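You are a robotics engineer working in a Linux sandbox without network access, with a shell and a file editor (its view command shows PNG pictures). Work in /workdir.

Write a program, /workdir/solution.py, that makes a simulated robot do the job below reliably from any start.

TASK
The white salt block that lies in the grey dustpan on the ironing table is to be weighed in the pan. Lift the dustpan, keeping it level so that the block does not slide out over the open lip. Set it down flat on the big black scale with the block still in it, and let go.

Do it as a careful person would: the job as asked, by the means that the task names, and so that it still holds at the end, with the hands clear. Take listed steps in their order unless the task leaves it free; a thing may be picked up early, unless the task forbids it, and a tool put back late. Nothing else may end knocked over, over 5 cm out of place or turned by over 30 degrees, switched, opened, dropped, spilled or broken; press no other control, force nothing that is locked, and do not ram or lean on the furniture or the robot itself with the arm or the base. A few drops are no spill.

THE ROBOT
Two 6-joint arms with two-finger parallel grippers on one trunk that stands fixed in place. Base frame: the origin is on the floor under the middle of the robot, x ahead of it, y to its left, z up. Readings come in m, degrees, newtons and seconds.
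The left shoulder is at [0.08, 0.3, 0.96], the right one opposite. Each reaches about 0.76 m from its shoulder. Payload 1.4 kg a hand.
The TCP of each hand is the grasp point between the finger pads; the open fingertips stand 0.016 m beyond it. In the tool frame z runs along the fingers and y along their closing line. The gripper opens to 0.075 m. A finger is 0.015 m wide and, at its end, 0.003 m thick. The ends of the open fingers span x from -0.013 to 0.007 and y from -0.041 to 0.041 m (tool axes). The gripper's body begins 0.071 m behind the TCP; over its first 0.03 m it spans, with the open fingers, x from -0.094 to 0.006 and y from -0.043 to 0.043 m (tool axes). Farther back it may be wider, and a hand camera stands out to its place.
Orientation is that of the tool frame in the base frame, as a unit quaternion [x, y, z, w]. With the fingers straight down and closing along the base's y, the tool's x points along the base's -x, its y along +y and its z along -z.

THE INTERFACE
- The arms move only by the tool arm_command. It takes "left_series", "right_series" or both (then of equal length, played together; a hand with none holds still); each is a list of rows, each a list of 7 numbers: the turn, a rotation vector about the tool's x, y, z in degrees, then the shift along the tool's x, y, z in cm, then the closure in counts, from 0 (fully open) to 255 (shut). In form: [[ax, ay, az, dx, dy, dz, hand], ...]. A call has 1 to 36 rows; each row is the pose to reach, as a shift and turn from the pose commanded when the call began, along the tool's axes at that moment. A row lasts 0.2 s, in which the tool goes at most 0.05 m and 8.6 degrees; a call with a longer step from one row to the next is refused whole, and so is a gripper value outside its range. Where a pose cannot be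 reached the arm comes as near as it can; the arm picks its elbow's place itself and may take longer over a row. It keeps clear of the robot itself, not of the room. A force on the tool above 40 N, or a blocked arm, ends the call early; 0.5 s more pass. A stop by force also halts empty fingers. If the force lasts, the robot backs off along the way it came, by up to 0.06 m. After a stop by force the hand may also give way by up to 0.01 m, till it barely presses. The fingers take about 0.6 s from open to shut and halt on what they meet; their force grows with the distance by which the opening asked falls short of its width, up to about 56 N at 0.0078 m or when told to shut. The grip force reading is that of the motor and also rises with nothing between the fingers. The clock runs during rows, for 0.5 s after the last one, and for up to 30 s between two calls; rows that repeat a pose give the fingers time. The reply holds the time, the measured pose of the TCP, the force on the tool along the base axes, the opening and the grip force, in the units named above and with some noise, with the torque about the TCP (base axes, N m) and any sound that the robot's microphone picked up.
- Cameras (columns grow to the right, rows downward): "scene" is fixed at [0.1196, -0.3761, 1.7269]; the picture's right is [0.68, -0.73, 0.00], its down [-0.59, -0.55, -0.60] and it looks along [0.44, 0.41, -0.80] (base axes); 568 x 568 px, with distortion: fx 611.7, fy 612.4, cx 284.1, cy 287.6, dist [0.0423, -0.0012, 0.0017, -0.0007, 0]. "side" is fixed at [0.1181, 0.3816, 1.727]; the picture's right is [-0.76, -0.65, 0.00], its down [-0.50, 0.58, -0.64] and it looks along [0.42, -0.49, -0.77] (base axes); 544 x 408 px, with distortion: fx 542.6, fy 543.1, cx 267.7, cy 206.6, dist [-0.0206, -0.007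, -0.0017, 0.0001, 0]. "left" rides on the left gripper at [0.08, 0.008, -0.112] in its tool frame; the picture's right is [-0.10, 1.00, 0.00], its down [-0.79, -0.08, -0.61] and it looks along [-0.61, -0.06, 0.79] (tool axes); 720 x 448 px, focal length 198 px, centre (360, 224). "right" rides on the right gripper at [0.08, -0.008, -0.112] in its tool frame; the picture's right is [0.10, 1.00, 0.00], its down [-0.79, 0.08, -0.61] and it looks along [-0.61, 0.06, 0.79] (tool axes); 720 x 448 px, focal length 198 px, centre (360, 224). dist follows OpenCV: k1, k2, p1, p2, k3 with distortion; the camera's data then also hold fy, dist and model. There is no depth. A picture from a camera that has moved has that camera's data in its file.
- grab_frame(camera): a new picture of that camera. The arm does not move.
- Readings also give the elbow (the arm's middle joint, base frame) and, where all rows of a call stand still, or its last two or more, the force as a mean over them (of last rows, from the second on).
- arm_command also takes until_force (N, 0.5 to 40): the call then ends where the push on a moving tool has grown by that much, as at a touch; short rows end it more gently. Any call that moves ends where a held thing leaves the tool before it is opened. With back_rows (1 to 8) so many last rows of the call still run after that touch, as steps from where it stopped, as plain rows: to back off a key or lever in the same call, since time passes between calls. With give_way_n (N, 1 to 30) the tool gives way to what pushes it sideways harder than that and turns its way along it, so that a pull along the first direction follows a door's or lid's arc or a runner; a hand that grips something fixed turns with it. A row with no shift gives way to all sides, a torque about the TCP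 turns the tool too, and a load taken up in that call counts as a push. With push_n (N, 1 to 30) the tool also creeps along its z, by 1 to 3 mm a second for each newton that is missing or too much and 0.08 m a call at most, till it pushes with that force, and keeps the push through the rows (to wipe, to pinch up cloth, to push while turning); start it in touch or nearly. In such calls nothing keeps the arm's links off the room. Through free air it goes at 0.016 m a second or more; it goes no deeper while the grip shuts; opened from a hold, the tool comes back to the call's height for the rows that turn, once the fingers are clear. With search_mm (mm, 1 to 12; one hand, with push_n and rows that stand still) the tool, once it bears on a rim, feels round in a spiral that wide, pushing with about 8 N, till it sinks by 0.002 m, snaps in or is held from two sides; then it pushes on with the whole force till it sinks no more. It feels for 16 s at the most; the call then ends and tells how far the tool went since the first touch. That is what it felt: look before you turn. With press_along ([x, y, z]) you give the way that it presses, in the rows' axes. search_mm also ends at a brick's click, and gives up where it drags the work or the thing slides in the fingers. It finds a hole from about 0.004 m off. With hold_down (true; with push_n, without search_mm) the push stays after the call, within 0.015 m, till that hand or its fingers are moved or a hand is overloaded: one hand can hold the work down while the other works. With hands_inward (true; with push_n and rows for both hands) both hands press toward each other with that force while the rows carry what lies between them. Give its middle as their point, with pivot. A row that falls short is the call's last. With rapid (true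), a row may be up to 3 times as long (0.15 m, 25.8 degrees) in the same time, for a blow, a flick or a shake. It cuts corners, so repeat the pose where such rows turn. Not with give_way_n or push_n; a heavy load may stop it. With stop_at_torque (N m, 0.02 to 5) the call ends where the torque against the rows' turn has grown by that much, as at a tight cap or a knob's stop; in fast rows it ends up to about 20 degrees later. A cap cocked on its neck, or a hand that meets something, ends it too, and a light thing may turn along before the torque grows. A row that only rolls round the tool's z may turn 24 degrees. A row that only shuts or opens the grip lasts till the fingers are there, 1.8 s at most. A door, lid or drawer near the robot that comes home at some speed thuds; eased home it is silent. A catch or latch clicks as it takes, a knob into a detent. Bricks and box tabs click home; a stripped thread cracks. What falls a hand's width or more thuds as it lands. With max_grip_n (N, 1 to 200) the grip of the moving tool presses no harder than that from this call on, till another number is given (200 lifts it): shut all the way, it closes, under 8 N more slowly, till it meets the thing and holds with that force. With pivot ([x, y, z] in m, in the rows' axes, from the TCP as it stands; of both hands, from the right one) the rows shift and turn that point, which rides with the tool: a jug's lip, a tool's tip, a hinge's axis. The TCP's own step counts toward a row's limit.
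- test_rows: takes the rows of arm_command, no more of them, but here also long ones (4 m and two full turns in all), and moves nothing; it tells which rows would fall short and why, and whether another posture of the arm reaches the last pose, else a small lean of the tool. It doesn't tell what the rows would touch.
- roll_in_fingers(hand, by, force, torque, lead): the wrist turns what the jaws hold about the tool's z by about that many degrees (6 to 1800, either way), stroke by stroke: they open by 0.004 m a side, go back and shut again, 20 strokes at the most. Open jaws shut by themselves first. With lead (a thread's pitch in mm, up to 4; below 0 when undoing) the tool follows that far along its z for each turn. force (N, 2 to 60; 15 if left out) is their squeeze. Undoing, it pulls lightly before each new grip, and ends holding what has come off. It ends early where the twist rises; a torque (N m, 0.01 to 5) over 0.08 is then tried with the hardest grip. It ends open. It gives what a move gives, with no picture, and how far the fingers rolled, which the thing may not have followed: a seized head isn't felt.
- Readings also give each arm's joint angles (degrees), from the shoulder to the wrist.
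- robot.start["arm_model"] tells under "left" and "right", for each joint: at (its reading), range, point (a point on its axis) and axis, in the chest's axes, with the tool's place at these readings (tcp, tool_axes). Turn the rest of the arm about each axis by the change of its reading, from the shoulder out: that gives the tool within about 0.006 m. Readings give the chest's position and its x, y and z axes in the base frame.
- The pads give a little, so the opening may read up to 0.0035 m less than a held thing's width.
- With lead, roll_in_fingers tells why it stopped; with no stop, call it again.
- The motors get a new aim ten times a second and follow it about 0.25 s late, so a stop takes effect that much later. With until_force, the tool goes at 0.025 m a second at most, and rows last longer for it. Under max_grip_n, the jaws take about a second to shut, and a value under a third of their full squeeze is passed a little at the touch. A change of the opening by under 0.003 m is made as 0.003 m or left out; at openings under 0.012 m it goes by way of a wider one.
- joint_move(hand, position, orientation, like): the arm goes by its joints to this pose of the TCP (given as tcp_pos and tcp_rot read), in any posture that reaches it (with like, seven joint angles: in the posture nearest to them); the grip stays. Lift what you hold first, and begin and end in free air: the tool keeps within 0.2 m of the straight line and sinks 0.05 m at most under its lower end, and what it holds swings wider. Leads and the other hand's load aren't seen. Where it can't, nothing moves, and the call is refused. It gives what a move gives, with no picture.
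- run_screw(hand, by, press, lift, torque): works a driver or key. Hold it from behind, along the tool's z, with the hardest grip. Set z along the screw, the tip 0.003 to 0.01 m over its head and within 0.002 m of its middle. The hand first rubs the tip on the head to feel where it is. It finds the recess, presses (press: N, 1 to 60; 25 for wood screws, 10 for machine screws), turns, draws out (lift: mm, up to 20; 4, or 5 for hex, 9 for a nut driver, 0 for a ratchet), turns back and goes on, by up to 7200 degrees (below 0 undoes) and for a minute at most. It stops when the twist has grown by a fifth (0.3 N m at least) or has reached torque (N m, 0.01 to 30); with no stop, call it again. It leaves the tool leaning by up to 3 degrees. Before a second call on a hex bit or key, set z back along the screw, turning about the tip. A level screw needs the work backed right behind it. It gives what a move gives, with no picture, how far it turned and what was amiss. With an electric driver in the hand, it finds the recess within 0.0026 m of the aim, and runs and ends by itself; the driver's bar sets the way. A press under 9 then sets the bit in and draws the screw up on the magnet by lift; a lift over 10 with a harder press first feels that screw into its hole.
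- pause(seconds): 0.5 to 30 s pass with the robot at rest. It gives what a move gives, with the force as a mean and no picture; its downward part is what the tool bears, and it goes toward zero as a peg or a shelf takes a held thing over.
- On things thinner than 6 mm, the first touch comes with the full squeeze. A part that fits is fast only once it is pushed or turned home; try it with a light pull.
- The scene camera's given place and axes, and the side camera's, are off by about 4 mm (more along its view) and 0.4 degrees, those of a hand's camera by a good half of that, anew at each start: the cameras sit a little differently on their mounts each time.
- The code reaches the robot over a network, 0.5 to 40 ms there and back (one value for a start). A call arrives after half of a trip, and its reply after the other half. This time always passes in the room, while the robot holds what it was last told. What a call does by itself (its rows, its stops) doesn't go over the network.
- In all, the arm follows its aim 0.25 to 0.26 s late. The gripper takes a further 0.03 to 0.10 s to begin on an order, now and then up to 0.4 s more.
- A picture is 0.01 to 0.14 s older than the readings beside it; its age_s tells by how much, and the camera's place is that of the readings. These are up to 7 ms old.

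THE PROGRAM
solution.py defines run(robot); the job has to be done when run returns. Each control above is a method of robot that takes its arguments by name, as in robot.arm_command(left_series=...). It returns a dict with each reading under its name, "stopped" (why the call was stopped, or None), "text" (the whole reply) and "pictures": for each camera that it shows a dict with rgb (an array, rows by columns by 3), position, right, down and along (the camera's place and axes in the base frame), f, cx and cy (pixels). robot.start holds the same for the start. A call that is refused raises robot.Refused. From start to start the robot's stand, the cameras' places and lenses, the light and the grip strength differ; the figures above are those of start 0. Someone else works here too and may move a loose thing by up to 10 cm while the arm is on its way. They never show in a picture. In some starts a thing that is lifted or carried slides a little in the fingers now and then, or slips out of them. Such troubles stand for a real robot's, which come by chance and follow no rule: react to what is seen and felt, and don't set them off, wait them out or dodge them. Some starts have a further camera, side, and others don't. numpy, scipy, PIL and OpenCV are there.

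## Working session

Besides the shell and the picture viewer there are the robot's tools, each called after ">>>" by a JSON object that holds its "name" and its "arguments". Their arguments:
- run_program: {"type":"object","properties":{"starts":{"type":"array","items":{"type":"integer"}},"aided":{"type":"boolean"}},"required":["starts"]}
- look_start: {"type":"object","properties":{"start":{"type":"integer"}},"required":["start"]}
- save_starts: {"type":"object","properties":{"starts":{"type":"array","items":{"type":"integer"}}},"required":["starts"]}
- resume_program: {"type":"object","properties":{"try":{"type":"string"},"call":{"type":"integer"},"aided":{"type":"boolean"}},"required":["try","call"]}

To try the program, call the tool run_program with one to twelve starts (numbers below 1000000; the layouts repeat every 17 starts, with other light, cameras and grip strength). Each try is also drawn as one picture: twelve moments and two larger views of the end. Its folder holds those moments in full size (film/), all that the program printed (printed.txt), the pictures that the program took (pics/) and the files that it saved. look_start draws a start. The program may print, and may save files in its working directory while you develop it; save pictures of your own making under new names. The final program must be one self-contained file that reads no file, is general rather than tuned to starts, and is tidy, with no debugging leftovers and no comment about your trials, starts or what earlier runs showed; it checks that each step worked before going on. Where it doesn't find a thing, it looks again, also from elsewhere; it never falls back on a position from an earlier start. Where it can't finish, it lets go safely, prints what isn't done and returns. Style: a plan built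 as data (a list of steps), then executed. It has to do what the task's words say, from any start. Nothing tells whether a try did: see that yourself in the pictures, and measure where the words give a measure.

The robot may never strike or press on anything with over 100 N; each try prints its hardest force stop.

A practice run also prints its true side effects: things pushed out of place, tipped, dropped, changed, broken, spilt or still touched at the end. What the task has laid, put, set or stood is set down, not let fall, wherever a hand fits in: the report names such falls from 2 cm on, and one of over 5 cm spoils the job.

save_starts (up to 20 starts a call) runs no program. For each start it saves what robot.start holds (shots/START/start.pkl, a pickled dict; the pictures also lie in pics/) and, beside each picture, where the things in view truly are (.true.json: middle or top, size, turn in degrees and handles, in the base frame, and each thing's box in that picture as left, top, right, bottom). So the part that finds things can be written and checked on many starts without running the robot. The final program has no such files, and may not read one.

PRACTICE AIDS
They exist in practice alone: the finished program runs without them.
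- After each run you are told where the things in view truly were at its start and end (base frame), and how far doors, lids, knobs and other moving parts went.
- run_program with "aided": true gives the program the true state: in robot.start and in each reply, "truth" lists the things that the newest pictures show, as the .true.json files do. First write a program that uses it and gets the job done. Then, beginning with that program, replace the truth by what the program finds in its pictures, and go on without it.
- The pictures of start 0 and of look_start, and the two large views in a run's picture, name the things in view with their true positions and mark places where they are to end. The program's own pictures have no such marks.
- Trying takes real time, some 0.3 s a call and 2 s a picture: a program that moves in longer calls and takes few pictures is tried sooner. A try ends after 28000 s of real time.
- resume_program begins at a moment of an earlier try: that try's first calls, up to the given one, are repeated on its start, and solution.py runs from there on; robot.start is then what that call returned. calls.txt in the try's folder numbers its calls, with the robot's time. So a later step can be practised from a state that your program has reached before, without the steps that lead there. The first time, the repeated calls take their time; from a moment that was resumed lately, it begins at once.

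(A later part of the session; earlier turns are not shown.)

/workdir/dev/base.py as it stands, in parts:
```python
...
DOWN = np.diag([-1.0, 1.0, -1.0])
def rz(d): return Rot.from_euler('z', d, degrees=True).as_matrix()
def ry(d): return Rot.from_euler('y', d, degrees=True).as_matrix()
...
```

View /workdir/runs/002_start0/film.png

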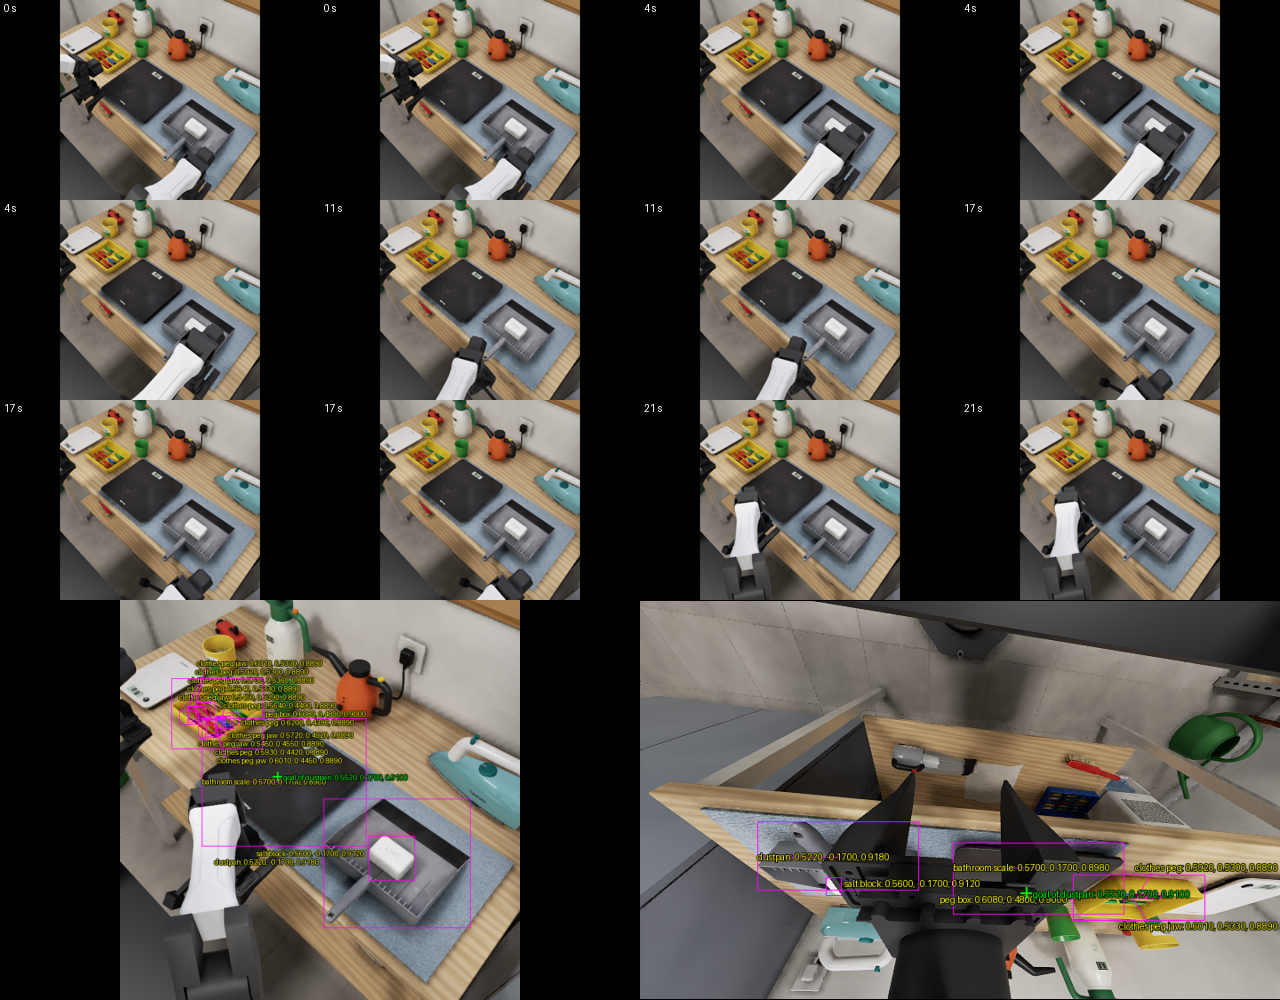

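```bash
cd /workdir; cat > dev/kin.py <<'E'
import numpy as np
from scipy.spatial.transform import Rotation as Rot
from scipy.optimize import least_squares
class Kin:
    def __init__(s, start, side):
        m = start['arm_model'][side]; k = [0,1,3,4,5,6]
        s.at = np.array(m['at'])[k]; s.rng = np.array(m['range'])[k]
        s.pt = np.array(m['point'])[k] + start['chest position']; s.ax = np.array(m['axis'])[k]
        s.ax /= np.linalg.norm(s.ax, axis=1)[:, None]
        s.p0 = np.array(m['tcp']) + start['chest position']; s.R0 = Rot.from_matrix(np.array(m['tool_axes']).T).as_matrix()
    def fk(s, q):
        p, R = s.p0, s.R0
        Ms = Rot.from_rotvec(s.ax*np.radians(q - s.at)[:, None]).as_matrix()
        for i in range(5, -1, -1):
            p = s.pt[i] + Ms[i] @ (p - s.pt[i]); R = Ms[i] @ R
        return p, R
    def ik(s, p, R, q0=None):
        def f(q):
            a, B = s.fk(q)
            return np.r_[(a - p)*1000, Rot.from_matrix(B @ R.T).as_rotvec()*200]
        r = least_squares(f, s.at if q0 is None else q0, bounds=(s.rng[:, 0], s.rng[:, 1]))
        return r.x, np.linalg.norm(r.fun)
E
cat > dev/reach.py <<'E'
import sys; sys.path.insert(0,'dev')
from kin import *; from base import *
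s=pickle.load(open('shots/0/start.pkl','rb'))
np.set_printoptions(precision=0)
for side in ['right','left']:
  K=Kin(s,side)
  for name,R,dx in [('down',DOWN,0),('p30',ry(-30)@DOWN,0),('p60',ry(-60)@DOWN,0),('p80 roll90',ry(-80)@DOWN@rz(90),0),('p80 roll-90',ry(-80)@DOWN@rz(-90),0),('wall+',rz(90)@DOWN,0.07),('wall-',rz(-90)@DOWN,0.07)]:
    print(side,name)
    for p in [[0.353,-0.22,0.935],[0.403,-0.17,0.935],[0.353,-0.03,0.98],[0.35,0.12,0.96],[0.40,0.17,0.96]]:
        q,e=K.ik(np.array(p)+[dx,0,0],R); print('   ',p,q,round(e,1))
E
python3 dev/reach.py
```

```text
right down
    [0.353, -0.22, 0.935] [13. 17. 95. 68. 90. 13.] 0.0
    [0.403, -0.17, 0.935] [19. 31. 75. 74. 90. 19.] 0.0
    [0.353, -0.03, 0.98] [39. 38. 53. 88. 90. 39.] 1.1
    [0.35, 0.12, 0.96] [51. 58. 26. 88. 89. 52.] 38.4
    [0.4, 0.17, 0.96] [50. 65. 14. 84. 89. 53.] 78.0
right p30
    [0.353, -0.22, 0.935] [ 18.  -9. 125.  35.  99.  16.] 0.0
    [0.403, -0.17, 0.935] [ 24.   5. 111.  35. 102.  21.] 0.0
    [0.353, -0.03, 0.98] [ 47.  15.  89.  55. 112.  43.] 0.0
    [0.35, 0.12, 0.96] [ 60.  50.  38.  76. 116.  56.] 0.0
    [0.4, 0.17, 0.96] [ 58.  65.  14.  77. 115.  52.] 30.7
right p60
    [0.353, -0.22, 0.935] [ 25. -29. 155.  -4. 112.  13.] 0.0
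    [0.403, -0.17, 0.935] [ 30. -10. 143.  -9. 116.  16.] 0.0
    [0.353, -0.03, 0.98] [ 58.   1. 118.  18. 137.  38.] 0.0
    [0.35, 0.12, 0.96] [ 68.  33.  80.  35. 144.  51.] 0.0
    [0.4, 0.17, 0.96] [ 65.  50.  51.  43. 142.  47.] 0.0
right p80 roll90
    [0.353, -0.22, 0.935] [ 16. -25. 175. -43. 106.  94.] 30.1
    [0.403, -0.17, 0.935] [ 26.   9. 170. -77. 115.  95.] 0.0
    [0.353, -0.03, 0.98] [ 60.   1. 152. -43. 149. 107.] 0.0
    [0.35, 0.12, 0.96] [ 71.  28. 118. -27. 159. 117.] 0.0
    [0.4, 0.17, 0.96] [ 68.  39.  99. -24. 156. 113.] 0.0
right p80 roll-90
    [0.353, -0.22, 0.935] [ 44.   4. 174. -74. 133. -81.] 0.0
    [0.403, -0.17, 0.935] [ 44.  14. 158. -68. 133. -80.] 0.0
    [0.353, -0.03, 0.98] [ 68.  15. 132. -33. 156. -67.] 0.0
    [0.35, 0.12, 0.96] [ 75.  43.  90.  -9. 162. -57.] 0.0
    [0.4, 0.17, 0.96] [ 71.  56.  66.  -4. 159. -63.] 0.0
right wall+
    [0.353, -0.22, 0.935] [ 19.  25.  84.  71.  90. -71.] 0.0
    [0.403, -0.17, 0.935] [ 23.  42.  58.  81.  90. -67.] 0.0
    [0.353, -0.03, 0.98] [ 41.  46.  41.  88.  90. -49.] 19.5
    [0.35, 0.12, 0.96] [ 52.  65.  14.  87.  91. -39.] 67.0
    [0.4, 0.17, 0.96] [ 52.  67.  14.  76.  91. -41.] 108.1
right wall-
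    [0.353, -0.22, 0.935] [ 6. 21. 90. 69. 90. 96.] 0.0
    [0.403, -0.17, 0.935] [ 12.  35.  70.  76.  90. 102.] 0.0
    [0.353, -0.03, 0.98] [ 31.  38.  54.  88.  89. 118.] 11.3
    [0.35, 0.12, 0.96] [ 42.  58.  27.  88.  86. 118.] 64.0
    [0.4, 0.17, 0.96] [ 42.  67.  14.  84.  86. 118.] 91.4
left down
    [0.353, -0.22, 0.935] [57. 68. 14. 81. 89. 60.] 78.8
    [0.403, -0.17, 0.935] [50. 68. 14. 83. 89. 53.] 72.7
    [0.353, -0.03, 0.98] [44. 45. 43. 88. 90. 45.] 16.2
    [0.35, 0.12, 0.96] [28. 24. 80. 76. 90. 28.] 0.0
    [0.4, 0.17, 0.96] [19. 30. 71. 79. 90. 19.] 0.0
left p30
    [0.353, -0.22, 0.935] [ 64.  68.  14.  75. 117.  58.] 39.0
    [0.403, -0.17, 0.935] [ 58.  67.  14.  76. 115.  52.] 25.1
    [0.353, -0.03, 0.98] [ 53.  26.  73.  61. 114.  49.] 0.0
    [0.35, 0.12, 0.96] [ 36.   1. 110.  44. 107.  32.] 0.0
    [0.4, 0.17, 0.96] [ 24.   4. 107.  41. 102.  21.] 0.0
left p60
    [0.353, -0.22, 0.935] [ 72.  72.  14.  66. 145.  56.] 0.9
    [0.403, -0.17, 0.935] [ 65.  50.  56.  37. 142.  47.] 0.0
    [0.353, -0.03, 0.98] [ 63.  13. 104.  24. 140.  44.] 0.0
    [0.35, 0.12, 0.96] [ 47. -15. 139.   6. 129.  28.] 0.0
    [0.4, 0.17, 0.96] [ 31. -14. 139.  -2. 116.  17.] 0.0
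left p80 roll90
    [0.353, -0.22, 0.935] [ 77.  72.  40.  17. 164. -53.] 0.0
    [0.403, -0.17, 0.935] [ 71.  59.  67.  -8. 158. -64.] 0.0
    [0.353, -0.03, 0.98] [ 71.  25. 117. -23. 159. -63.] 0.0
    [0.35, 0.12, 0.96] [ 61.   6. 154. -50. 149. -73.] 0.0
    [0.4, 0.17, 0.96] [ 45.   6. 157. -59. 134. -80.] 0.0
left p80 roll-90
    [0.353, -0.22, 0.935] [ 75.  48.  89. -18. 162. 118.] 4.8
    [0.403, -0.17, 0.935] [ 67.  43. 100. -29. 155. 112.] 0.0
    [0.353, -0.03, 0.98] [ 66.  11. 139. -37. 154. 111.] 0.0
    [0.35, 0.12, 0.96] [ 47.  -9. 170. -57. 136. 101.] 0.0
    [0.4, 0.17, 0.96] [ 26.  -4. 169. -64. 116.  95.] 0.0
left wall+
    [0.353, -0.22, 0.935] [ 48.  69.  14.  82.  86. 118.] 105.3
    [0.403, -0.17, 0.935] [ 42.  69.  14.  83.  86. 118.] 87.2
    [0.353, -0.03, 0.98] [ 35.  45.  44.  88.  87. 118.] 32.6
    [0.35, 0.12, 0.96] [ 21.  25.  78.  77.  90. 111.] 0.0
    [0.4, 0.17, 0.96] [ 12.  34.  65.  81.  90. 102.] 0.0
left wall-
    [0.353, -0.22, 0.935] [ 57.  69.  14.  73.  90. -35.] 110.1
    [0.403, -0.17, 0.935] [ 51.  69.  14.  75.  90. -41.] 103.1
    [0.353, -0.03, 0.98] [ 46.  53.  31.  88.  91. -45.] 37.8
    [0.35, 0.12, 0.96] [ 32.  35.  63.  82.  90. -58.] 0.0
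    [0.4, 0.17, 0.96] [ 23.  42.  52.  86.  90. -67.] 0.0
```

View /workdir/runs/002_start0/pics/012_right.png

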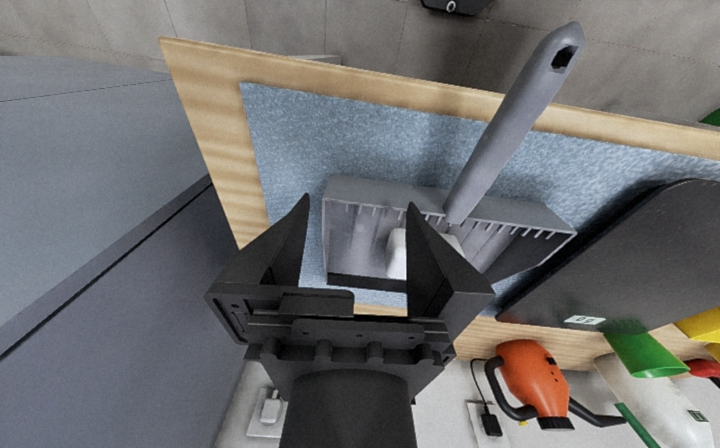

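```bash
cd /workdir; cat > dev/base.py <<'E'
import numpy as np, cv2, pickle
from scipy.spatial.transform import Rotation as Rot
np.set_printoptions(precision=4, suppress=True, linewidth=160)
DOWN = np.diag([-1.0, 1.0, -1.0])
def rz(d): return Rot.from_euler('z', d, degrees=True).as_matrix()
def ry(d): return Rot.from_euler('y', d, degrees=True).as_matrix()
def rx(d): return Rot.from_euler('x', d, degrees=True).as_matrix()
class Arm:
    def __init__(s, robot, side):
        s.robot, s.side, s.last, s.grip = robot, side, robot.start, 0
    def pose(s, r=None):
        r = r or s.last
        return np.array(r[s.side+'_tcp_pos']), Rot.from_quat(r[s.side+'_tcp_rot']).as_matrix()
    def rel(s, d, W=np.eye(3), step=0.03, turn=6, hold=0, grip=None, **kw):
        if grip is not None: s.grip = grip
        p, R = s.pose()
        s.aim = (p + d, W @ R)
        d = R.T @ np.array(d, float); w = R.T @ Rot.from_matrix(W).as_rotvec(degrees=True)
        n = int(max(1, np.ceil(np.linalg.norm(d)/step), np.ceil(np.linalg.norm(w)/turn)))
        rows = [[*map(float, w*k/n), *map(float, d*100*k/n), s.grip] for k in list(range(1, n+1))+[n]*hold]
        s.last = s.robot.arm_command(**{s.side+'_series': rows}, **kw)
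        s.show()
        return s.last
    def go(s, p, R=None, **kw):
        p0, R0 = s.pose()
        return s.rel(np.array(p)-p0, np.eye(3) if R is None else R @ R0.T, **kw)
    def show(s):
        r = s.last; p, R = s.pose()
        print(s.side[0], r['time_s'], p, 'e', ((p-s.aim[0])*1000).round(1), Rot.from_matrix(R@s.aim[1].T).as_rotvec(degrees=True).round(1), 'F', r[s.side+'_wrist_force'], 'T', r[s.side+'_torque'], 'w', r[s.side+'_width'], r[s.side+'_grip_force'], r['stopped'] or '')
def truth(r, name):
    for t in r.get('truth') or []:
        if t['name'] == name: return t
def snap(robot, tag, cams):
    out = {}
    for c in cams:
        r = robot.grab_frame(camera=c); out[c] = r
    pickle.dump(out, open(f'snap_{tag}.pkl', 'wb'))
    for n in ('dustpan', 'salt block'):
        t = truth(r, n)
        if t: print('   ', tag, n, t['centre'], 'yaw', t['yaw'], 'tilt', t['tilt'], t['foot_top_z'], t.get('handles'))
    return r
E
cat dev/base.py > solution.py; cat >> solution.py <<'E'
def run(robot):
    L, R = Arm(robot, 'left'), Arm(robot, 'right')
    h = np.array(truth(robot.start, 'dustpan')['handles'][0])
    L.go([0.27, 0.42, 0.98])
    R.go([0.3, -0.3, 1.0])
    G = ry(-45)@DOWN
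    R.go(h+[0.0, 0, 0.20], ry(-30)@DOWN); snap(robot, 'a', ['right'])
    R.go(h+[0.04, 0, 0.08], G, grip=60); snap(robot, 'b', ['right'])
    h = np.array(truth(snap(robot, 'b2', ['scene']), 'dustpan')['handles'][0])
    R.go(h+[0.04, 0, 0.03], G); snap(robot, 'c', ['right'])
    R.go(h+[0.045, 0, -0.008], G, step=0.01); snap(robot, 'd', ['right', 'side'])
    R.rel([0,0,0], grip=255, hold=3); snap(robot, 'e', ['right'])
    R.rel([0,0,0.03], step=0.005); snap(robot, 'f', ['right', 'side'])
    R.rel([0,0,0.03], step=0.005); snap(robot, 'g', ['right', 'side'])
    robot.pause(seconds=3); snap(robot, 'h', ['side'])
    R.rel([-0.02,0.34,0.0], step=0.015); snap(robot, 'i', ['right', 'scene'])
    R.rel([0,0,-0.04], step=0.005); snap(robot, 'j', ['right', 'scene'])
    R.rel([0,0,0], grip=60, hold=3)
    R.rel([-0.03,0,0.08]); snap(robot, 'k', ['right', 'scene'])
E
```

```text
(no output)
```

>>> {"name": "run_program", "arguments": {"starts": [0], "aided": true}}

```text
start 0: the program ran to its end; ended at 28 s after 32 calls; force stops 0; side effects: none; picture: runs/003_start0/film.png
truly, at the start (base frame, m): dustpan middle [0.522, -0.17, 0.918], turned 0.0 degrees; bathroom scale pan top [0.552, 0.17, 0.91], turned 90.0 degrees; clothes peg jaw middle [0.545, 0.455, 0.889], turned to -0.0 degrees (shut 0.0, open 17.0); salt block middle [0.56, -0.17, 0.912], turned 90.0 degrees; bathroom scale middle [0.57, 0.17, 0.898], turned 90.0 degrees; clothes peg middle [0.564, 0.449, 0.889], turned -92.0 degrees; clothes peg jaw middle [0.572, 0.452, 0.889], turned to -0.0 degrees (shut 0.0, open 17.0); clothes peg middle [0.593, 0.442, 0.889], turned -91.0 degrees; clothes peg jaw middle [0.601, 0.445, 0.889], turned to -0.0 degrees (shut 0.0,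 open 17.0); clothes peg jaw middle [0.545, 0.539, 0.889], turned to -0.0 degrees (shut 0.0, open 17.0); clothes peg middle [0.62, 0.439, 0.889], turned -87.0 degrees; clothes peg middle [0.564, 0.533, 0.889], turned -93.0 degrees; peg box middle [0.608, 0.48, 0.9], turned -90.0 degrees; clothes peg jaw middle [0.628, 0.443, 0.889], turned to -0.0 degrees (shut 0.0, open 17.0); clothes peg jaw middle [0.573, 0.536, 0.889], turned to -0.0 degrees (shut 0.0, open 17.0); clothes peg middle [0.592, 0.53, 0.889], turned -92.0 degrees
truly, at the end (base frame, m): dustpan middle [0.511, -0.171, 0.918], turned 0.0 degrees; bathroom scale pan top [0.552, 0.17, 0.91], turned 90.0 degrees; bathroom scale middle [0.57, 0.17, 0.898], turned 90.0 degrees; clothes peg jaw middle [0.545, 0.455, 0.889], turned to -0.0 degrees (shut 0.0, open 17.0); clothes peg middle [0.564, 0.449, 0.889], turned -92.0 degrees; clothes peg jaw middle [0.545, 0.539, 0.889], turned to -0.0 degrees (shut 0.0, open 17.0); clothes peg jaw middle [0.572, 0.452, 0.889], turned to -0.0 degrees (shut 0.0, open 17.0); clothes peg middle [0.564, 0.533, 0.889], turned -93.0 degrees; clothes peg middle [0.593, 0.442, 0.889], turned -91.0 degrees; clothes peg jaw middle [0.573, 0.536, 0.889], turned to -0.0 degrees (shut 0.0, open 17.0); clothes peg jaw middle [0.601, 0.445, 0.889], turned to -0.0 degrees (shut 0.0, open 17.0); clothes peg middle [0.592, 0.53, 0.889], turned -92.0 degrees; salt block middle [0.55, -0.171, 0.912], turned 90.0 degrees; peg box middle [0.608, 0.48, 0.9], turned -90.0 degrees; powder scale tare button middle [0.502, 0.675, 0.899], slid to -0.0 (shut 0.0, open 0.002); clothes peg middle [0.62, 0.439, 0.889], turned -87.0 degrees
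truly, parts that move: clothes peg jaw turns from 0 (shut) to 17 (open) degrees: -0 at the start, -0 to -0 on the way, -0 at the end; clothes peg jaw turns from 0 (shut) to 17 (open) degrees: -0 at the start, -0 to -0 on the way, -0 at the end; clothes peg jaw turns from 0 (shut) to 17 (open) degrees: -0 at the start, -0 to -0 on the way, -0 at the end; clothes peg jaw turns from 0 (shut) to 17 (open) degrees: -0 at the start, -0 to -0 on the way, -0 at the end; clothes peg jaw turns from 0 (shut) to 17 (open) degrees: -0 at the start, -0 to -0 on the way, -0 at the end; clothes peg jaw turns from 0 (shut) to 17 (open) degrees: -0 at the start, -0 to -0 on the way, -0 at the end; powder scale tare button slides from 0 (shut) to 2 (open) mm: -0 at the start, -0 to -0 on the way, -0 at the end; clothes peg jaw turns from 0 (shut) to 17 (open) degrees: -0 at the start, -0 to -0 on the way, -0 at the end
95] [[0.403, -0.17, 0.935]]
    c salt block [0.56, -0.17, 0.912] yaw 90.0 tilt 0 [0.889, 0.935] None
r 9.1 [ 0.4485 -0.1715  0.9332] e [ 0.5 -1.5  6.2] [-0.  -0.9 -0.3] F [-2.4, -1.3, 1.9] T [-0.05, 0.11, 0.01] w 0.057 0.1 
    d dustpan [0.522, -0.17, 0.918] yaw 0.0 tilt 0 [0.886, 0.95] [[0.403, -0.17, 0.935]]
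    d salt block [0.56, -0.17, 0.912] yaw 90.0 tilt 0 [0.889, 0.935] None
r 10.9 [ 0.4486 -0.1718  0.9328] e [ 0.1 -0.3 -0.4] [ 0.2  0.1 -0.2] F [-1.2, -0.3, 2.8] T [0.16, -0.02, 0.0] w 0.0219 56.2 
    e dustpan [0.522, -0.17, 0.918] yaw 0.0 tilt 0 [0.886, 0.95] [[0.404, -0.17, 0.935]]
    e salt block [0.56, -0.17, 0.912] yaw 90.0 tilt 0 [0.889, 0.935] None
r 12.6 [ 0.4447 -0.1704  0.9422] e [ -3.9   1.4 -20.6] [ 0.4  2.3 -0.2] F [-1.4, -1.0, -6.5] T [0.34, -0.16, -0.06] w 0.0217 55.8 
    f dustpan [0.518, -0.17, 0.924] yaw 0.0 tilt 2 [0.886, 0.961] [[0.4, -0.169, 0.945]]
    f salt block [0.556, -0.17, 0.917] yaw 90.0 tilt 1 [0.894, 0.94] None
r 14.7 [ 0.4472 -0.1712  0.9796] e [ 2.5 -0.8  7.4] [-0.3 -1.   0.5] F [1.0, 1.0, -0.3] T [0.01, 0.02, 0.02] w 0.0 41.9 stopped in row 6 (right hand): the held thing left the tool; the commanded pose is now the measured one
    g dustpan [0.511, -0.171, 0.918] yaw 0.0 tilt 0 [0.886, 0.95] [[0.393, -0.17, 0.935]]
    g salt block [0.55, -0.171, 0.912] yaw 90.0 tilt 0 [0.889, 0.935] None
    h dustpan [0.511, -0.171, 0.918] yaw 0.0 tilt 0 [0.886, 0.95] [[0.393, -0.17, 0.935]]
    h salt block [0.55, -0.171, 0.912] yaw 90.0 tilt 0 [0.889, 0.935] None
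r 23.1 [0.4285 0.1308 0.9843] e [  1.3 -38.    4.7] [ 0.5 -0.   0.3] F [-2.4, -4.6, -0.7] T [0.09, 0.01, 0.1] w 0.0 41.6 
    i dustpan [0.511, -0.171, 0.918] yaw 0.0 tilt 0 [0.886, 0.95] [[0.393, -0.17, 0.935]]
    i salt block [0.55, -0.171, 0.912] yaw 90.0 tilt 0 [0.889, 0.935] None
r 25.2 [0.4286 0.1322 0.9316] e [  0.1   1.4 -12.7] [-1.2  0.8 -0. ] F [4.7, 5.8, 0.5] T [0.0, 0.06, 0.09] w 0.0 41.6 
    j dustpan [0.511, -0.171, 0.918] yaw 0.0 tilt 0 [0.886, 0.95] [[0.393, -0.17, 0.935]]
    j salt block [0.55, -0.171, 0.912] yaw 90.0 tilt 0 [0.889, 0.935] None
r 27.0 [0.429  0.1318 0.9316] e [ 0.4 -0.4  0. ] [ 0.4 -0.3 -0.1] F [4.0, 5.8, 1.3] T [0.01, 0.04, 0.03] w 0.0576 0.0 
r 28.1 [0.4058 0.1298 1.0061] e [ 6.8 -2.  -5.5] [ 0.9 -0.9  0.1] F [-1.4, -3.5, -0.3] T [0.06, 0.0, 0.07] w 0.0576 0.1 
    k dustpan [0.511, -0.171, 0.918] yaw 0.0 tilt 0 [0.886, 0.95] [[0.393, -0.17, 0.935]]
    k salt block [0.55, -0.171, 0.912] yaw 90.0 tilt 0 [0.889, 0.935] None
```

```bash
cd /workdir; cat runs/003_start0/printed.txt; ls runs/003_start0/pics | grep png; cd runs/003_start0; python3 -c "
import cv2,numpy as np,glob
f=sorted(glob.glob('pics/*right.png'))[1:7]
print(f)
im=[cv2.imread(x) for x in f]
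cv2.imwrite('../../dev/v.png',np.vstack([np.hstack(im[i:i+2]) for i in (0,2,4)]))"
```

```text
l 1.8 [0.2691 0.4197 0.9759] e [-0.9 -0.3 -4.1] [0.1 0.8 0.1] F [-0.4, -0.4, -3.3] T [0.1, -0.01, 0.04] w 0.075 0.1 
r 3.1 [ 0.2986 -0.3001  0.9946] e [-1.4 -0.1 -5.4] [-0.   0.9 -0.1] F [-2.1, 0.9, -3.4] T [-0.01, -0.09, 0.05] w 0.075 0.1 
r 5.2 [ 0.4002 -0.1698  1.1421] e [-2.8  0.2  7.1] [ 0.3 -1.1  0.1] F [-4.4, -3.6, -7.0] T [0.09, -0.08, 0.1] w 0.075 0.0 
    a dustpan [0.522, -0.17, 0.918] yaw 0.0 tilt 0 [0.886, 0.95] [[0.403, -0.17, 0.935]]
    a salt block [0.56, -0.17, 0.912] yaw 90.0 tilt 0 [0.889, 0.935] None
r 6.8 [ 0.4455 -0.1665  1.0138] e [ 2.5  3.5 -1.2] [-0.   1.   0.1] F [2.4, 1.8, 3.4] T [0.05, 0.16, 0.08] w 0.057 0.1 
    b dustpan [0.522, -0.17, 0.918] yaw 0.0 tilt 0 [0.886, 0.95] [[0.403, -0.17, 0.935]]
    b salt block [0.56, -0.17, 0.912] yaw 90.0 tilt 0 [0.889, 0.935] None
    b2 dustpan [0.522, -0.17, 0.918] yaw 0.0 tilt 0 [0.886, 0.95] [[0.403, -0.17, 0.935]]
    b2 salt block [0.56, -0.17, 0.912] yaw 90.0 tilt 0 [0.889, 0.935] None
r 7.7 [ 0.4426 -0.1719  0.9648] e [-0.4 -1.9 -0.2] [ 0.  -0.4 -0.1] F [3.2, 1.7, 2.1] T [0.02, 0.1, -0.02] w 0.057 0.2 
    c dustpan [0.522, -0.17, 0.918] yaw 0.0 tilt 0 [0.886, 0.95] [[0.403, -0.17, 0.935]]
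    c salt block [0.56, -0.17, 0.912] yaw 90.0 tilt 0 [0.889, 0.935] None
r 9.1 [ 0.4485 -0.1715  0.9332] e [ 0.5 -1.5  6.2] [-0.  -0.9 -0.3] F [-2.4, -1.3, 1.9] T [-0.05, 0.11, 0.01] w 0.057 0.1 
    d dustpan [0.522, -0.17, 0.918] yaw 0.0 tilt 0 [0.886, 0.95] [[0.403, -0.17, 0.935]]
    d salt block [0.56, -0.17, 0.912] yaw 90.0 tilt 0 [0.889, 0.935] None
r 10.9 [ 0.4486 -0.1718  0.9328] e [ 0.1 -0.3 -0.4] [ 0.2  0.1 -0.2] F [-1.2, -0.3, 2.8] T [0.16, -0.02, 0.0] w 0.0219 56.2 
    e dustpan [0.522, -0.17, 0.918] yaw 0.0 tilt 0 [0.886, 0.95] [[0.404, -0.17, 0.935]]
    e salt block [0.56, -0.17, 0.912] yaw 90.0 tilt 0 [0.889, 0.935] None
r 12.6 [ 0.4447 -0.1704  0.9422] e [ -3.9   1.4 -20.6] [ 0.4  2.3 -0.2] F [-1.4, -1.0, -6.5] T [0.34, -0.16, -0.06] w 0.0217 55.8 
    f dustpan [0.518, -0.17, 0.924] yaw 0.0 tilt 2 [0.886, 0.961] [[0.4, -0.169, 0.945]]
    f salt block [0.556, -0.17, 0.917] yaw 90.0 tilt 1 [0.894, 0.94] None
r 14.7 [ 0.4472 -0.1712  0.9796] e [ 2.5 -0.8  7.4] [-0.3 -1.   0.5] F [1.0, 1.0, -0.3] T [0.01, 0.02, 0.02] w 0.0 41.9 stopped in row 6 (right hand): the held thing left the tool; the commanded pose is now the measured one
    g dustpan [0.511, -0.171, 0.918] yaw 0.0 tilt 0 [0.886, 0.95] [[0.393, -0.17, 0.935]]
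    g salt block [0.55, -0.171, 0.912] yaw 90.0 tilt 0 [0.889, 0.935] None
    h dustpan [0.511, -0.171, 0.918] yaw 0.0 tilt 0 [0.886, 0.95] [[0.393, -0.17, 0.935]]
    h salt block [0.55, -0.171, 0.912] yaw 90.0 tilt 0 [0.889, 0.935] None
r 23.1 [0.4285 0.1308 0.9843] e [  1.3 -38.    4.7] [ 0.5 -0.   0.3] F [-2.4, -4.6, -0.7] T [0.09, 0.01, 0.1] w 0.0 41.6 
    i dustpan [0.511, -0.171, 0.918] yaw 0.0 tilt 0 [0.886, 0.95] [[0.393, -0.17, 0.935]]
    i salt block [0.55, -0.171, 0.912] yaw 90.0 tilt 0 [0.889, 0.935] None
r 25.2 [0.4286 0.1322 0.9316] e [  0.1   1.4 -12.7] [-1.2  0.8 -0. ] F [4.7, 5.8, 0.5] T [0.0, 0.06, 0.09] w 0.0 41.6 
    j dustpan [0.511, -0.171, 0.918] yaw 0.0 tilt 0 [0.886, 0.95] [[0.393, -0.17, 0.935]]
    j salt block [0.55, -0.171, 0.912] yaw 90.0 tilt 0 [0.889, 0.935] None
r 27.0 [0.429  0.1318 0.9316] e [ 0.4 -0.4  0. ] [ 0.4 -0.3 -0.1] F [4.0, 5.8, 1.3] T [0.01, 0.04, 0.03] w 0.0576 0.0 
r 28.1 [0.4058 0.1298 1.0061] e [ 6.8 -2.  -5.5] [ 0.9 -0.9  0.1] F [-1.4, -3.5, -0.3] T [0.06, 0.0, 0.07] w 0.0576 0.1 
    k dustpan [0.511, -0.171, 0.918] yaw 0.0 tilt 0 [0.886, 0.95] [[0.393, -0.17, 0.935]]
    k salt block [0.55, -0.171, 0.912] yaw 90.0 tilt 0 [0.889, 0.935] None
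000_left.png
000_right.png
000_scene.png
000_side.png
005_right.png
007_right.png
008_scene.png
010_right.png
012_right.png
013_side.png
015_right.png
018_right.png
019_side.png
021_right.png
022_side.png
025_side.png
027_right.png
028_scene.png
030_right.png
031_scene.png
034_right.png
035_scene.png
['pics/005_right.png', 'pics/007_right.png', 'pics/010_right.png', 'pics/012_right.png', 'pics/015_right.png', 'pics/018_right.png']
```

View /workdir/dev/v.png

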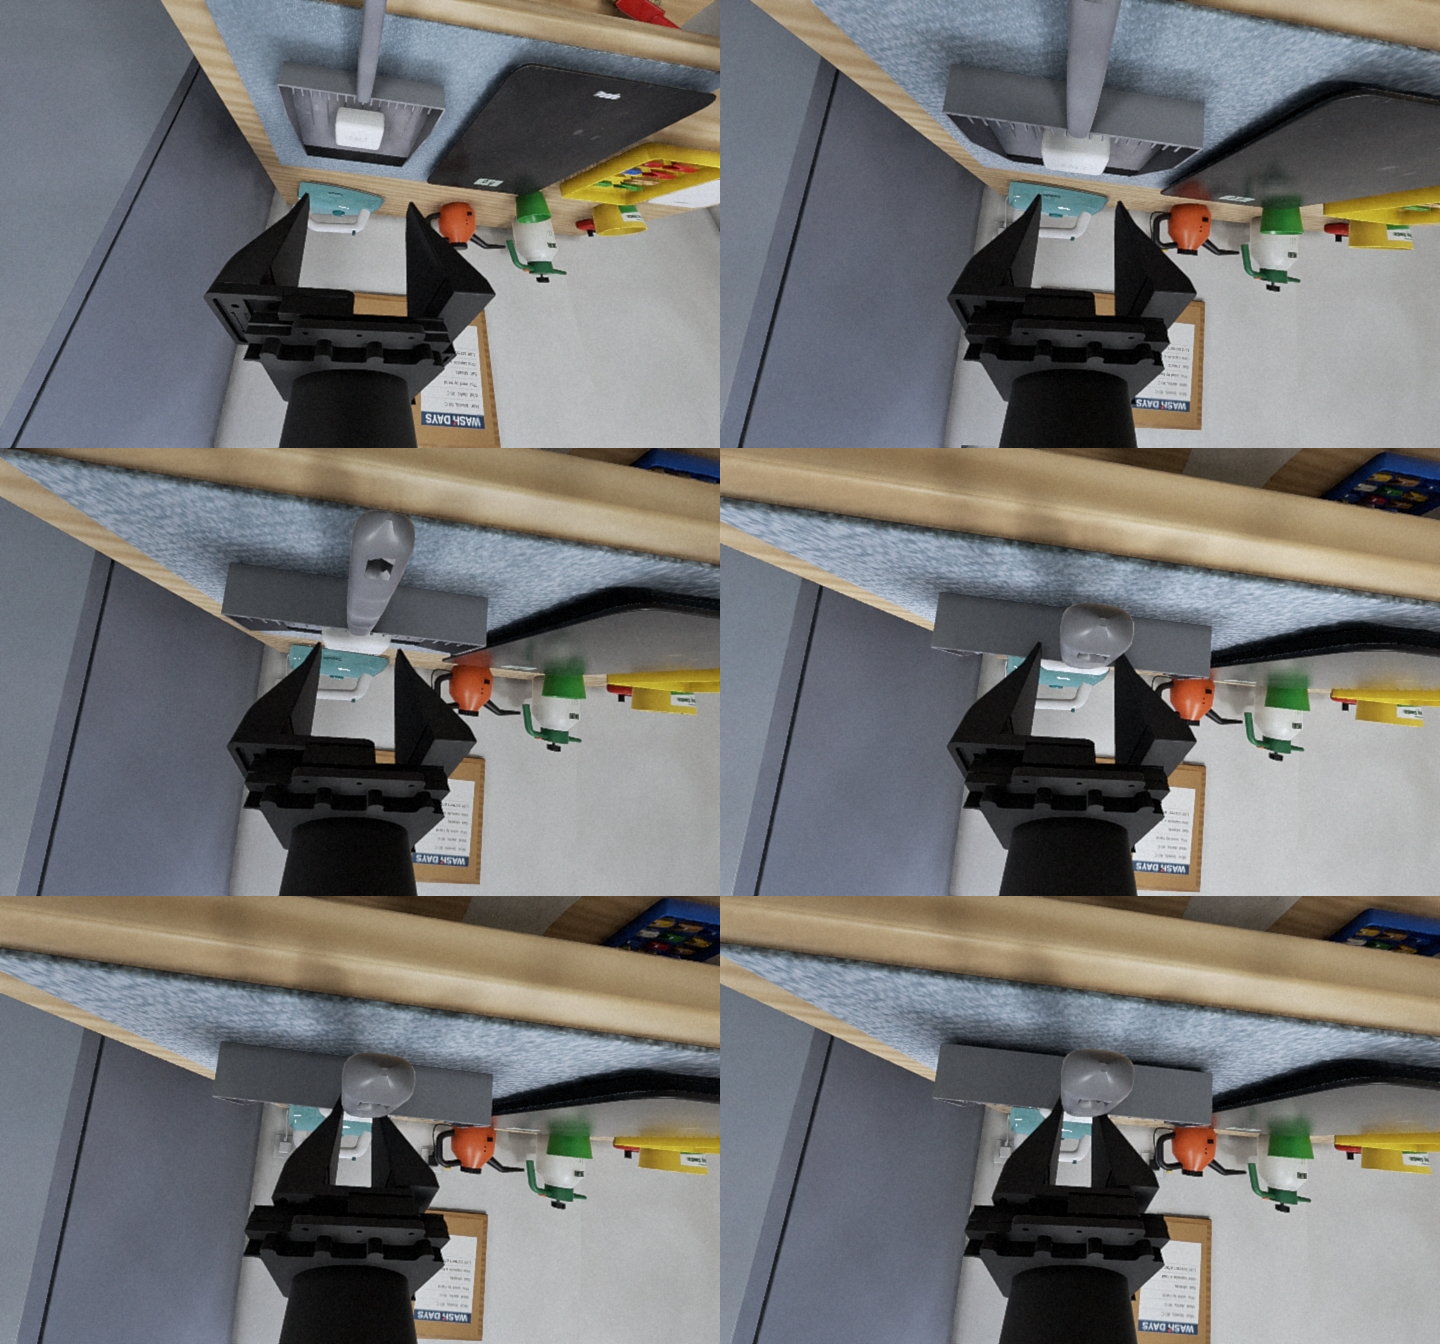

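```bash
cd /workdir; cat > dev/cam.py <<'E'
import numpy as np, cv2, pickle, json, glob
def project(pic, P):
    P=np.asarray(P,float)-pic['position']
    x,y,z=P@pic['right'],P@pic['down'],P@pic['along']
    x,y=x/z,y/z
    if 'dist' in pic:
        k1,k2,p1,p2,k3=pic['dist']; r=x*x+y*y; g=1+k1*r+k2*r*r+k3*r**3
        x,y=x*g+2*p1*x*y+p2*(r+2*x*x), y*g+p1*(r+2*y*y)+2*p2*x*y
    return np.stack([pic['f']*x+pic['cx'],pic.get('fy',pic['f'])*y+pic['cy']],-1)
def load(path):
    d={k:(np.array(v) if isinstance(v,list) else v) for k,v in json.load(open(path[:-4]+'.json')).items()}
    d['rgb']=cv2.imread(path)[...,::-1].copy(); return d
def truth(i):
    T={}
    for f in glob.glob(f'shots/{i}/pics/*.true.json'):
        for t in json.load(open(f))['things']: T[t['name']]=t
    return T
E
cat > dev/zoom.py <<'E'
import sys; sys.path.insert(0,'dev')
from cam import *
out=[]
for i,c in [(2,'scene'),(5,'scene'),(0,'scene'),(16,'scene')]:
    p=pickle.load(open(f'shots/{i}/start.pkl','rb'))['pictures'][c]
    u=project(p,truth(i)['dustpan']['centre']).astype(int)
    x0,y0=max(0,min(u[0]-140,288)),max(0,u[1]-140)
    im=cv2.resize(p['rgb'][y0:y0+280,x0:x0+280,::-1],None,fx=3,fy=3,interpolation=cv2.INTER_CUBIC); print(i,x0,y0)
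    out.append(im)
cv2.imwrite('dev/v.png',np.vstack([np.hstack(out[:2]),np.hstack(out[2:])]))
E
python3 dev/zoom.py
```

```text
2 93 175
5 50 222
0 226 237
16 59 161
```

View /workdir/dev/v.png

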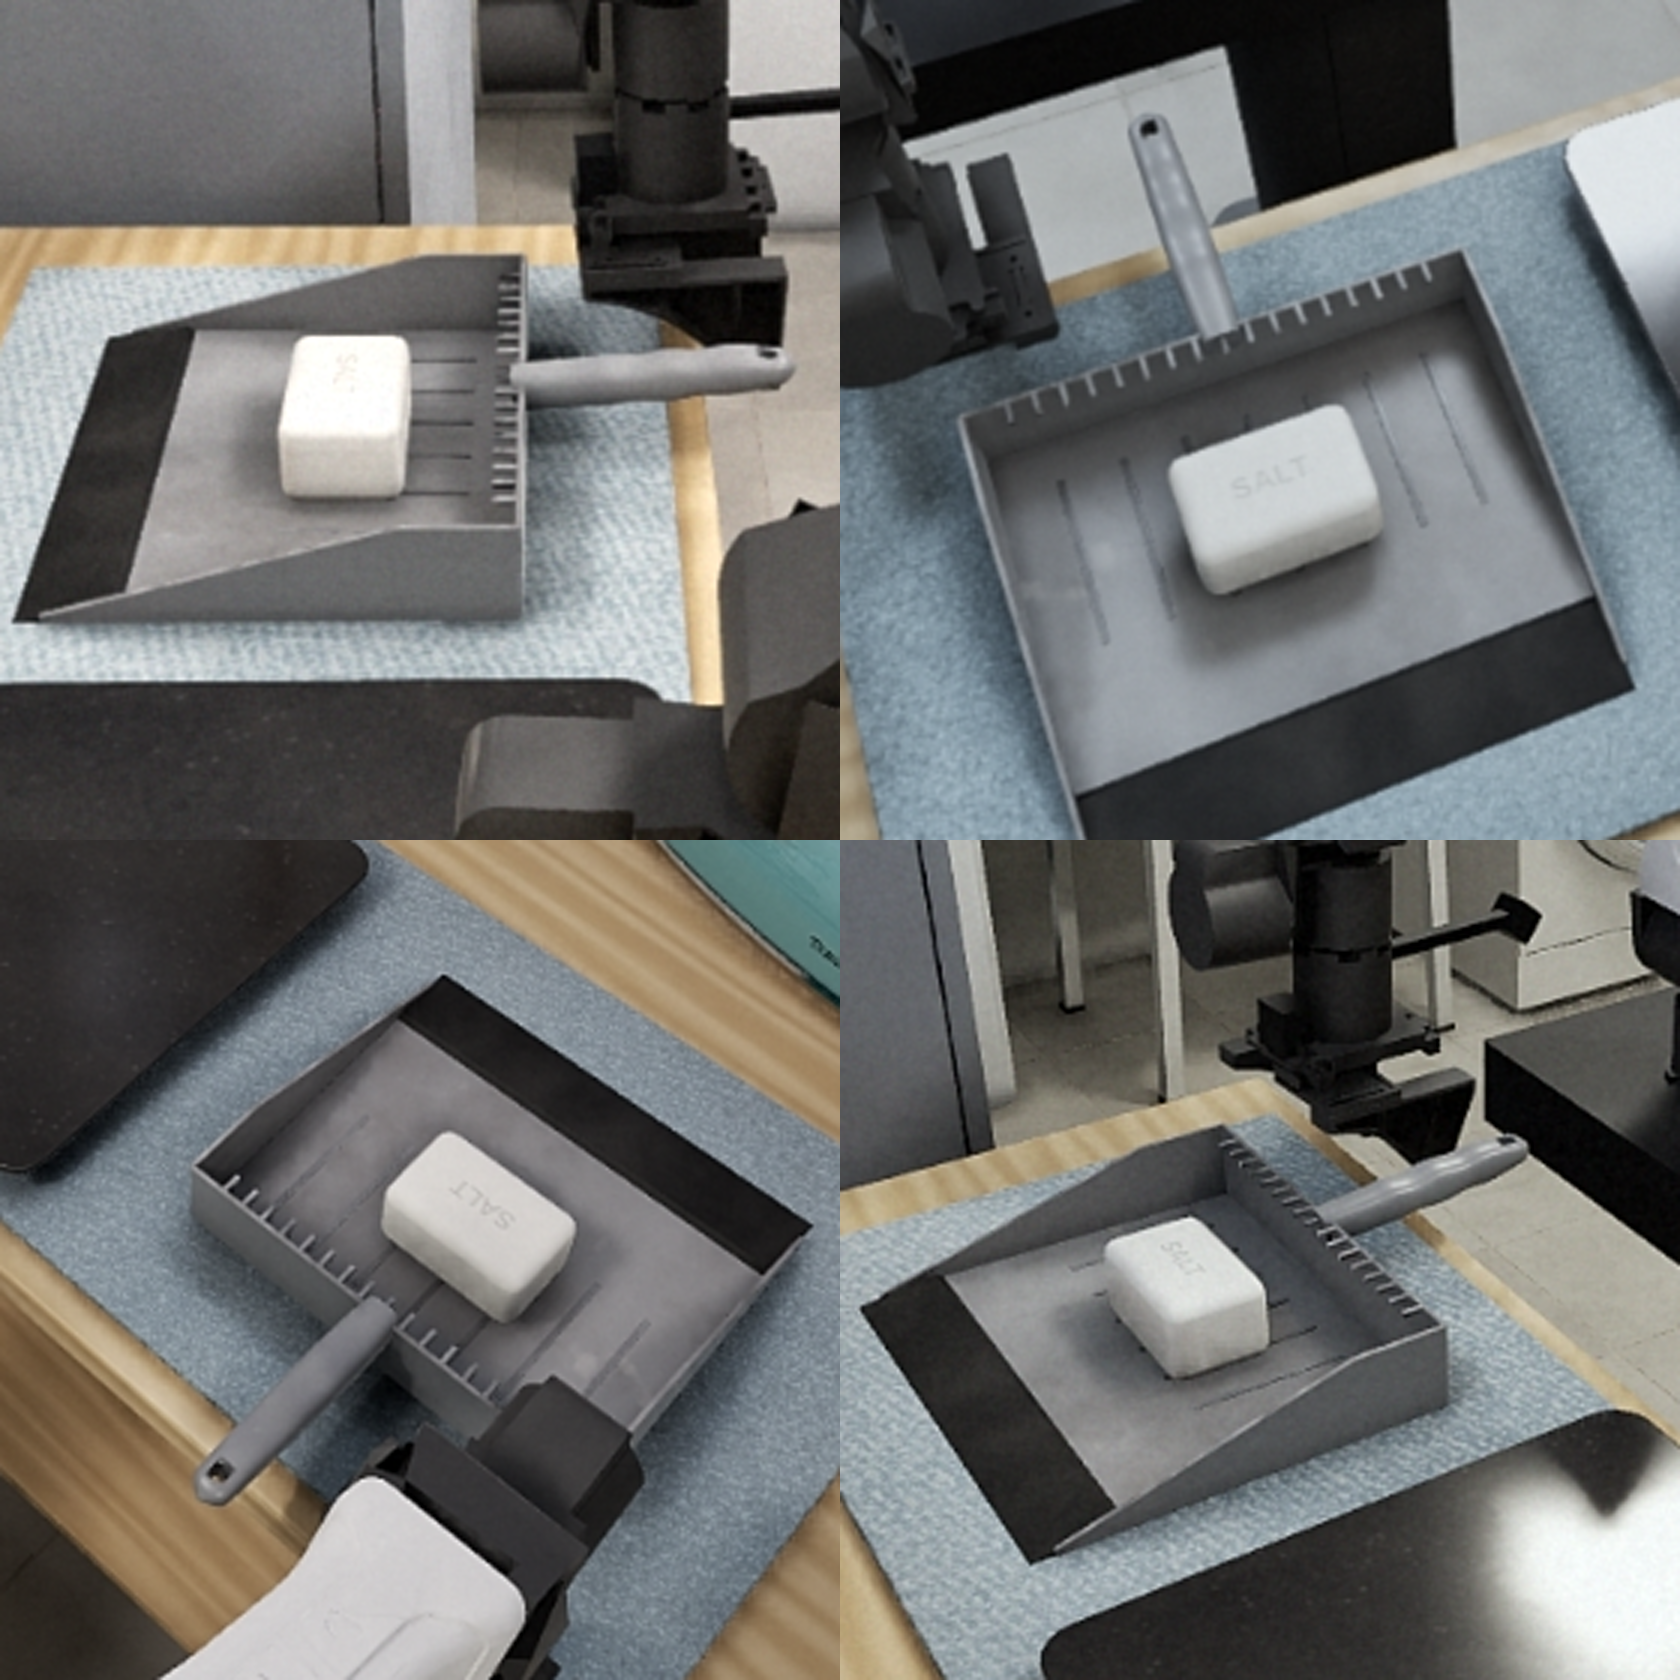

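```bash
cd /workdir; cat > dev/tri.py <<'E'
import sys; sys.path.insert(0,'dev')
from cam import *
from scipy.optimize import least_squares
from scipy.spatial.transform import Rotation as Rot
np.set_printoptions(precision=4,suppress=True)
off={2:(93,175,0,0),5:(50,222,840,0),0:(226,237,0,840),16:(59,161,840,840)}
obs={2:[('lip',-1,107,337),('lip',1,13,622),('band',-1,196,329),('top',-1,527,256),('top',1,524,526),('bot',1,523,618),('knee',-1,410,257),('knee',1,397,528),('end',0,795,370),('toe',1,42,615)],
5:[('top',-1,958,415),('top',1,1465,250),('lip',1,1635,688),('band',-1,1077,795),('band',1,1597,595),('end',0,1147,113)],
0:[('lip',1,443,975),('lip',-1,813,1226),('band',1,402,1020),('top',1,192,1165),('bot',1,192,1215),('knee',1,256,1108),('end',0,208,1502),('toe',-1,802,1238)],
16:[('lip',-1,862,1307),('lip',1,1032,1563),('top',-1,1226,1125),('top',1,1447,1324),('bot',1,1447,1402),('knee',1,1372,1350),('end',0,1528,1146),('band',-1,944,1276),('toe',1,1057,1548)]}
names=['lip','band','top','bot','knee','end','toe']
pics={i:pickle.load(open(f'shots/{i}/start.pkl','rb'))['pictures']['scene'] for i in obs}
org={i:np.array(truth(i)['dustpan']['centre'])*[1,1,0]+[0,0,0.886] for i in obs}
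def f(x):
    P=x[:21].reshape(7,3); r=[]
    for k,i in enumerate(obs):
        c=x[21+6*k:27+6*k]; p=dict(pics[i]); M=Rot.from_rotvec(c[:3]).as_matrix()
        for a in('right','down','along'): p[a]=M@p[a]
        p['position']=p['position']+c[3:]
        r+=list(c[:3]/0.005)+list(c[3:]/0.004)
        for n,s,u,v in obs[i]:
            o=off[i]; uv=np.array([o[0]+(u-o[2])/3,o[1]+(v-o[3])/3])
            r+=list((project(p,org[i]+P[names.index(n)]*[1,s,1])-uv)/0.5)
    r+=[(P[0,0]-.1715)/5e-4,(P[5,0]+.1715)/1e-3,P[3,2]/5e-4,P[5,1],(P[0,1]-.1225)/1e-3]
    return r
x=least_squares(f,np.r_[np.tile([0,.1,0],7),np.zeros(24)]); print(x.cost)
for n,p in zip(names,x.x[:21].reshape(7,3)): print(n,p)
E
python3 dev/tri.py
```

```text
141.95831132789775
lip [0.1711 0.1211 0.0012]
band [0.1262 0.1192 0.0062]
top [-0.0442  0.1215  0.0468]
bot [-0.0437  0.1208  0.    ]
knee [0.0063 0.1228 0.048 ]
end [-0.1702  0.      0.0504]
toe [0.1594 0.1199 0.0031]
```

```bash
cd /workdir; cat > dev/zoom2.py <<'E'
import sys; sys.path.insert(0,'dev')
from cam import *
# top view of the scale plane and side-plane view of the handle
out=[]
for i,c in [(5,'scene'),(7,'scene'),(0,'scene'),(3,'scene')]:
    p=pickle.load(open(f'shots/{i}/start.pkl','rb'))['pictures'][c]
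    o=np.array(truth(i)['bathroom scale']['centre']); o[2]=0.91
    g=np.arange(-200,200,0.5)/1000
    X,Y=np.meshgrid(-g,-g,indexing='ij')
    uv=(project(p,o+np.stack([X,Y,0*X],-1))-0.5).astype(np.float32)
    im=cv2.remap(p['rgb'][...,::-1].copy(),uv[...,0],uv[...,1],cv2.INTER_CUBIC)
    cv2.rectangle(im,(100,100),(700,700),(0,0,255),1); out.append(im)
cv2.imwrite('dev/v.png',np.vstack([np.hstack(out[:2]),np.hstack(out[2:])]))
out=[]
for f,(x,y) in [('002_start0/pics/012_right',(400,0)),('003_start0/pics/010_right',(260,30))]:
    im=cv2.imread(f'runs/{f}.png')[y:y+250,x:x+220]; out.append(cv2.resize(im,None,fx=4,fy=4,interpolation=cv2.INTER_CUBIC))
cv2.imwrite('dev/v2.png',np.hstack(out))
E
python3 dev/zoom2.py
```

```text
(no output)
```

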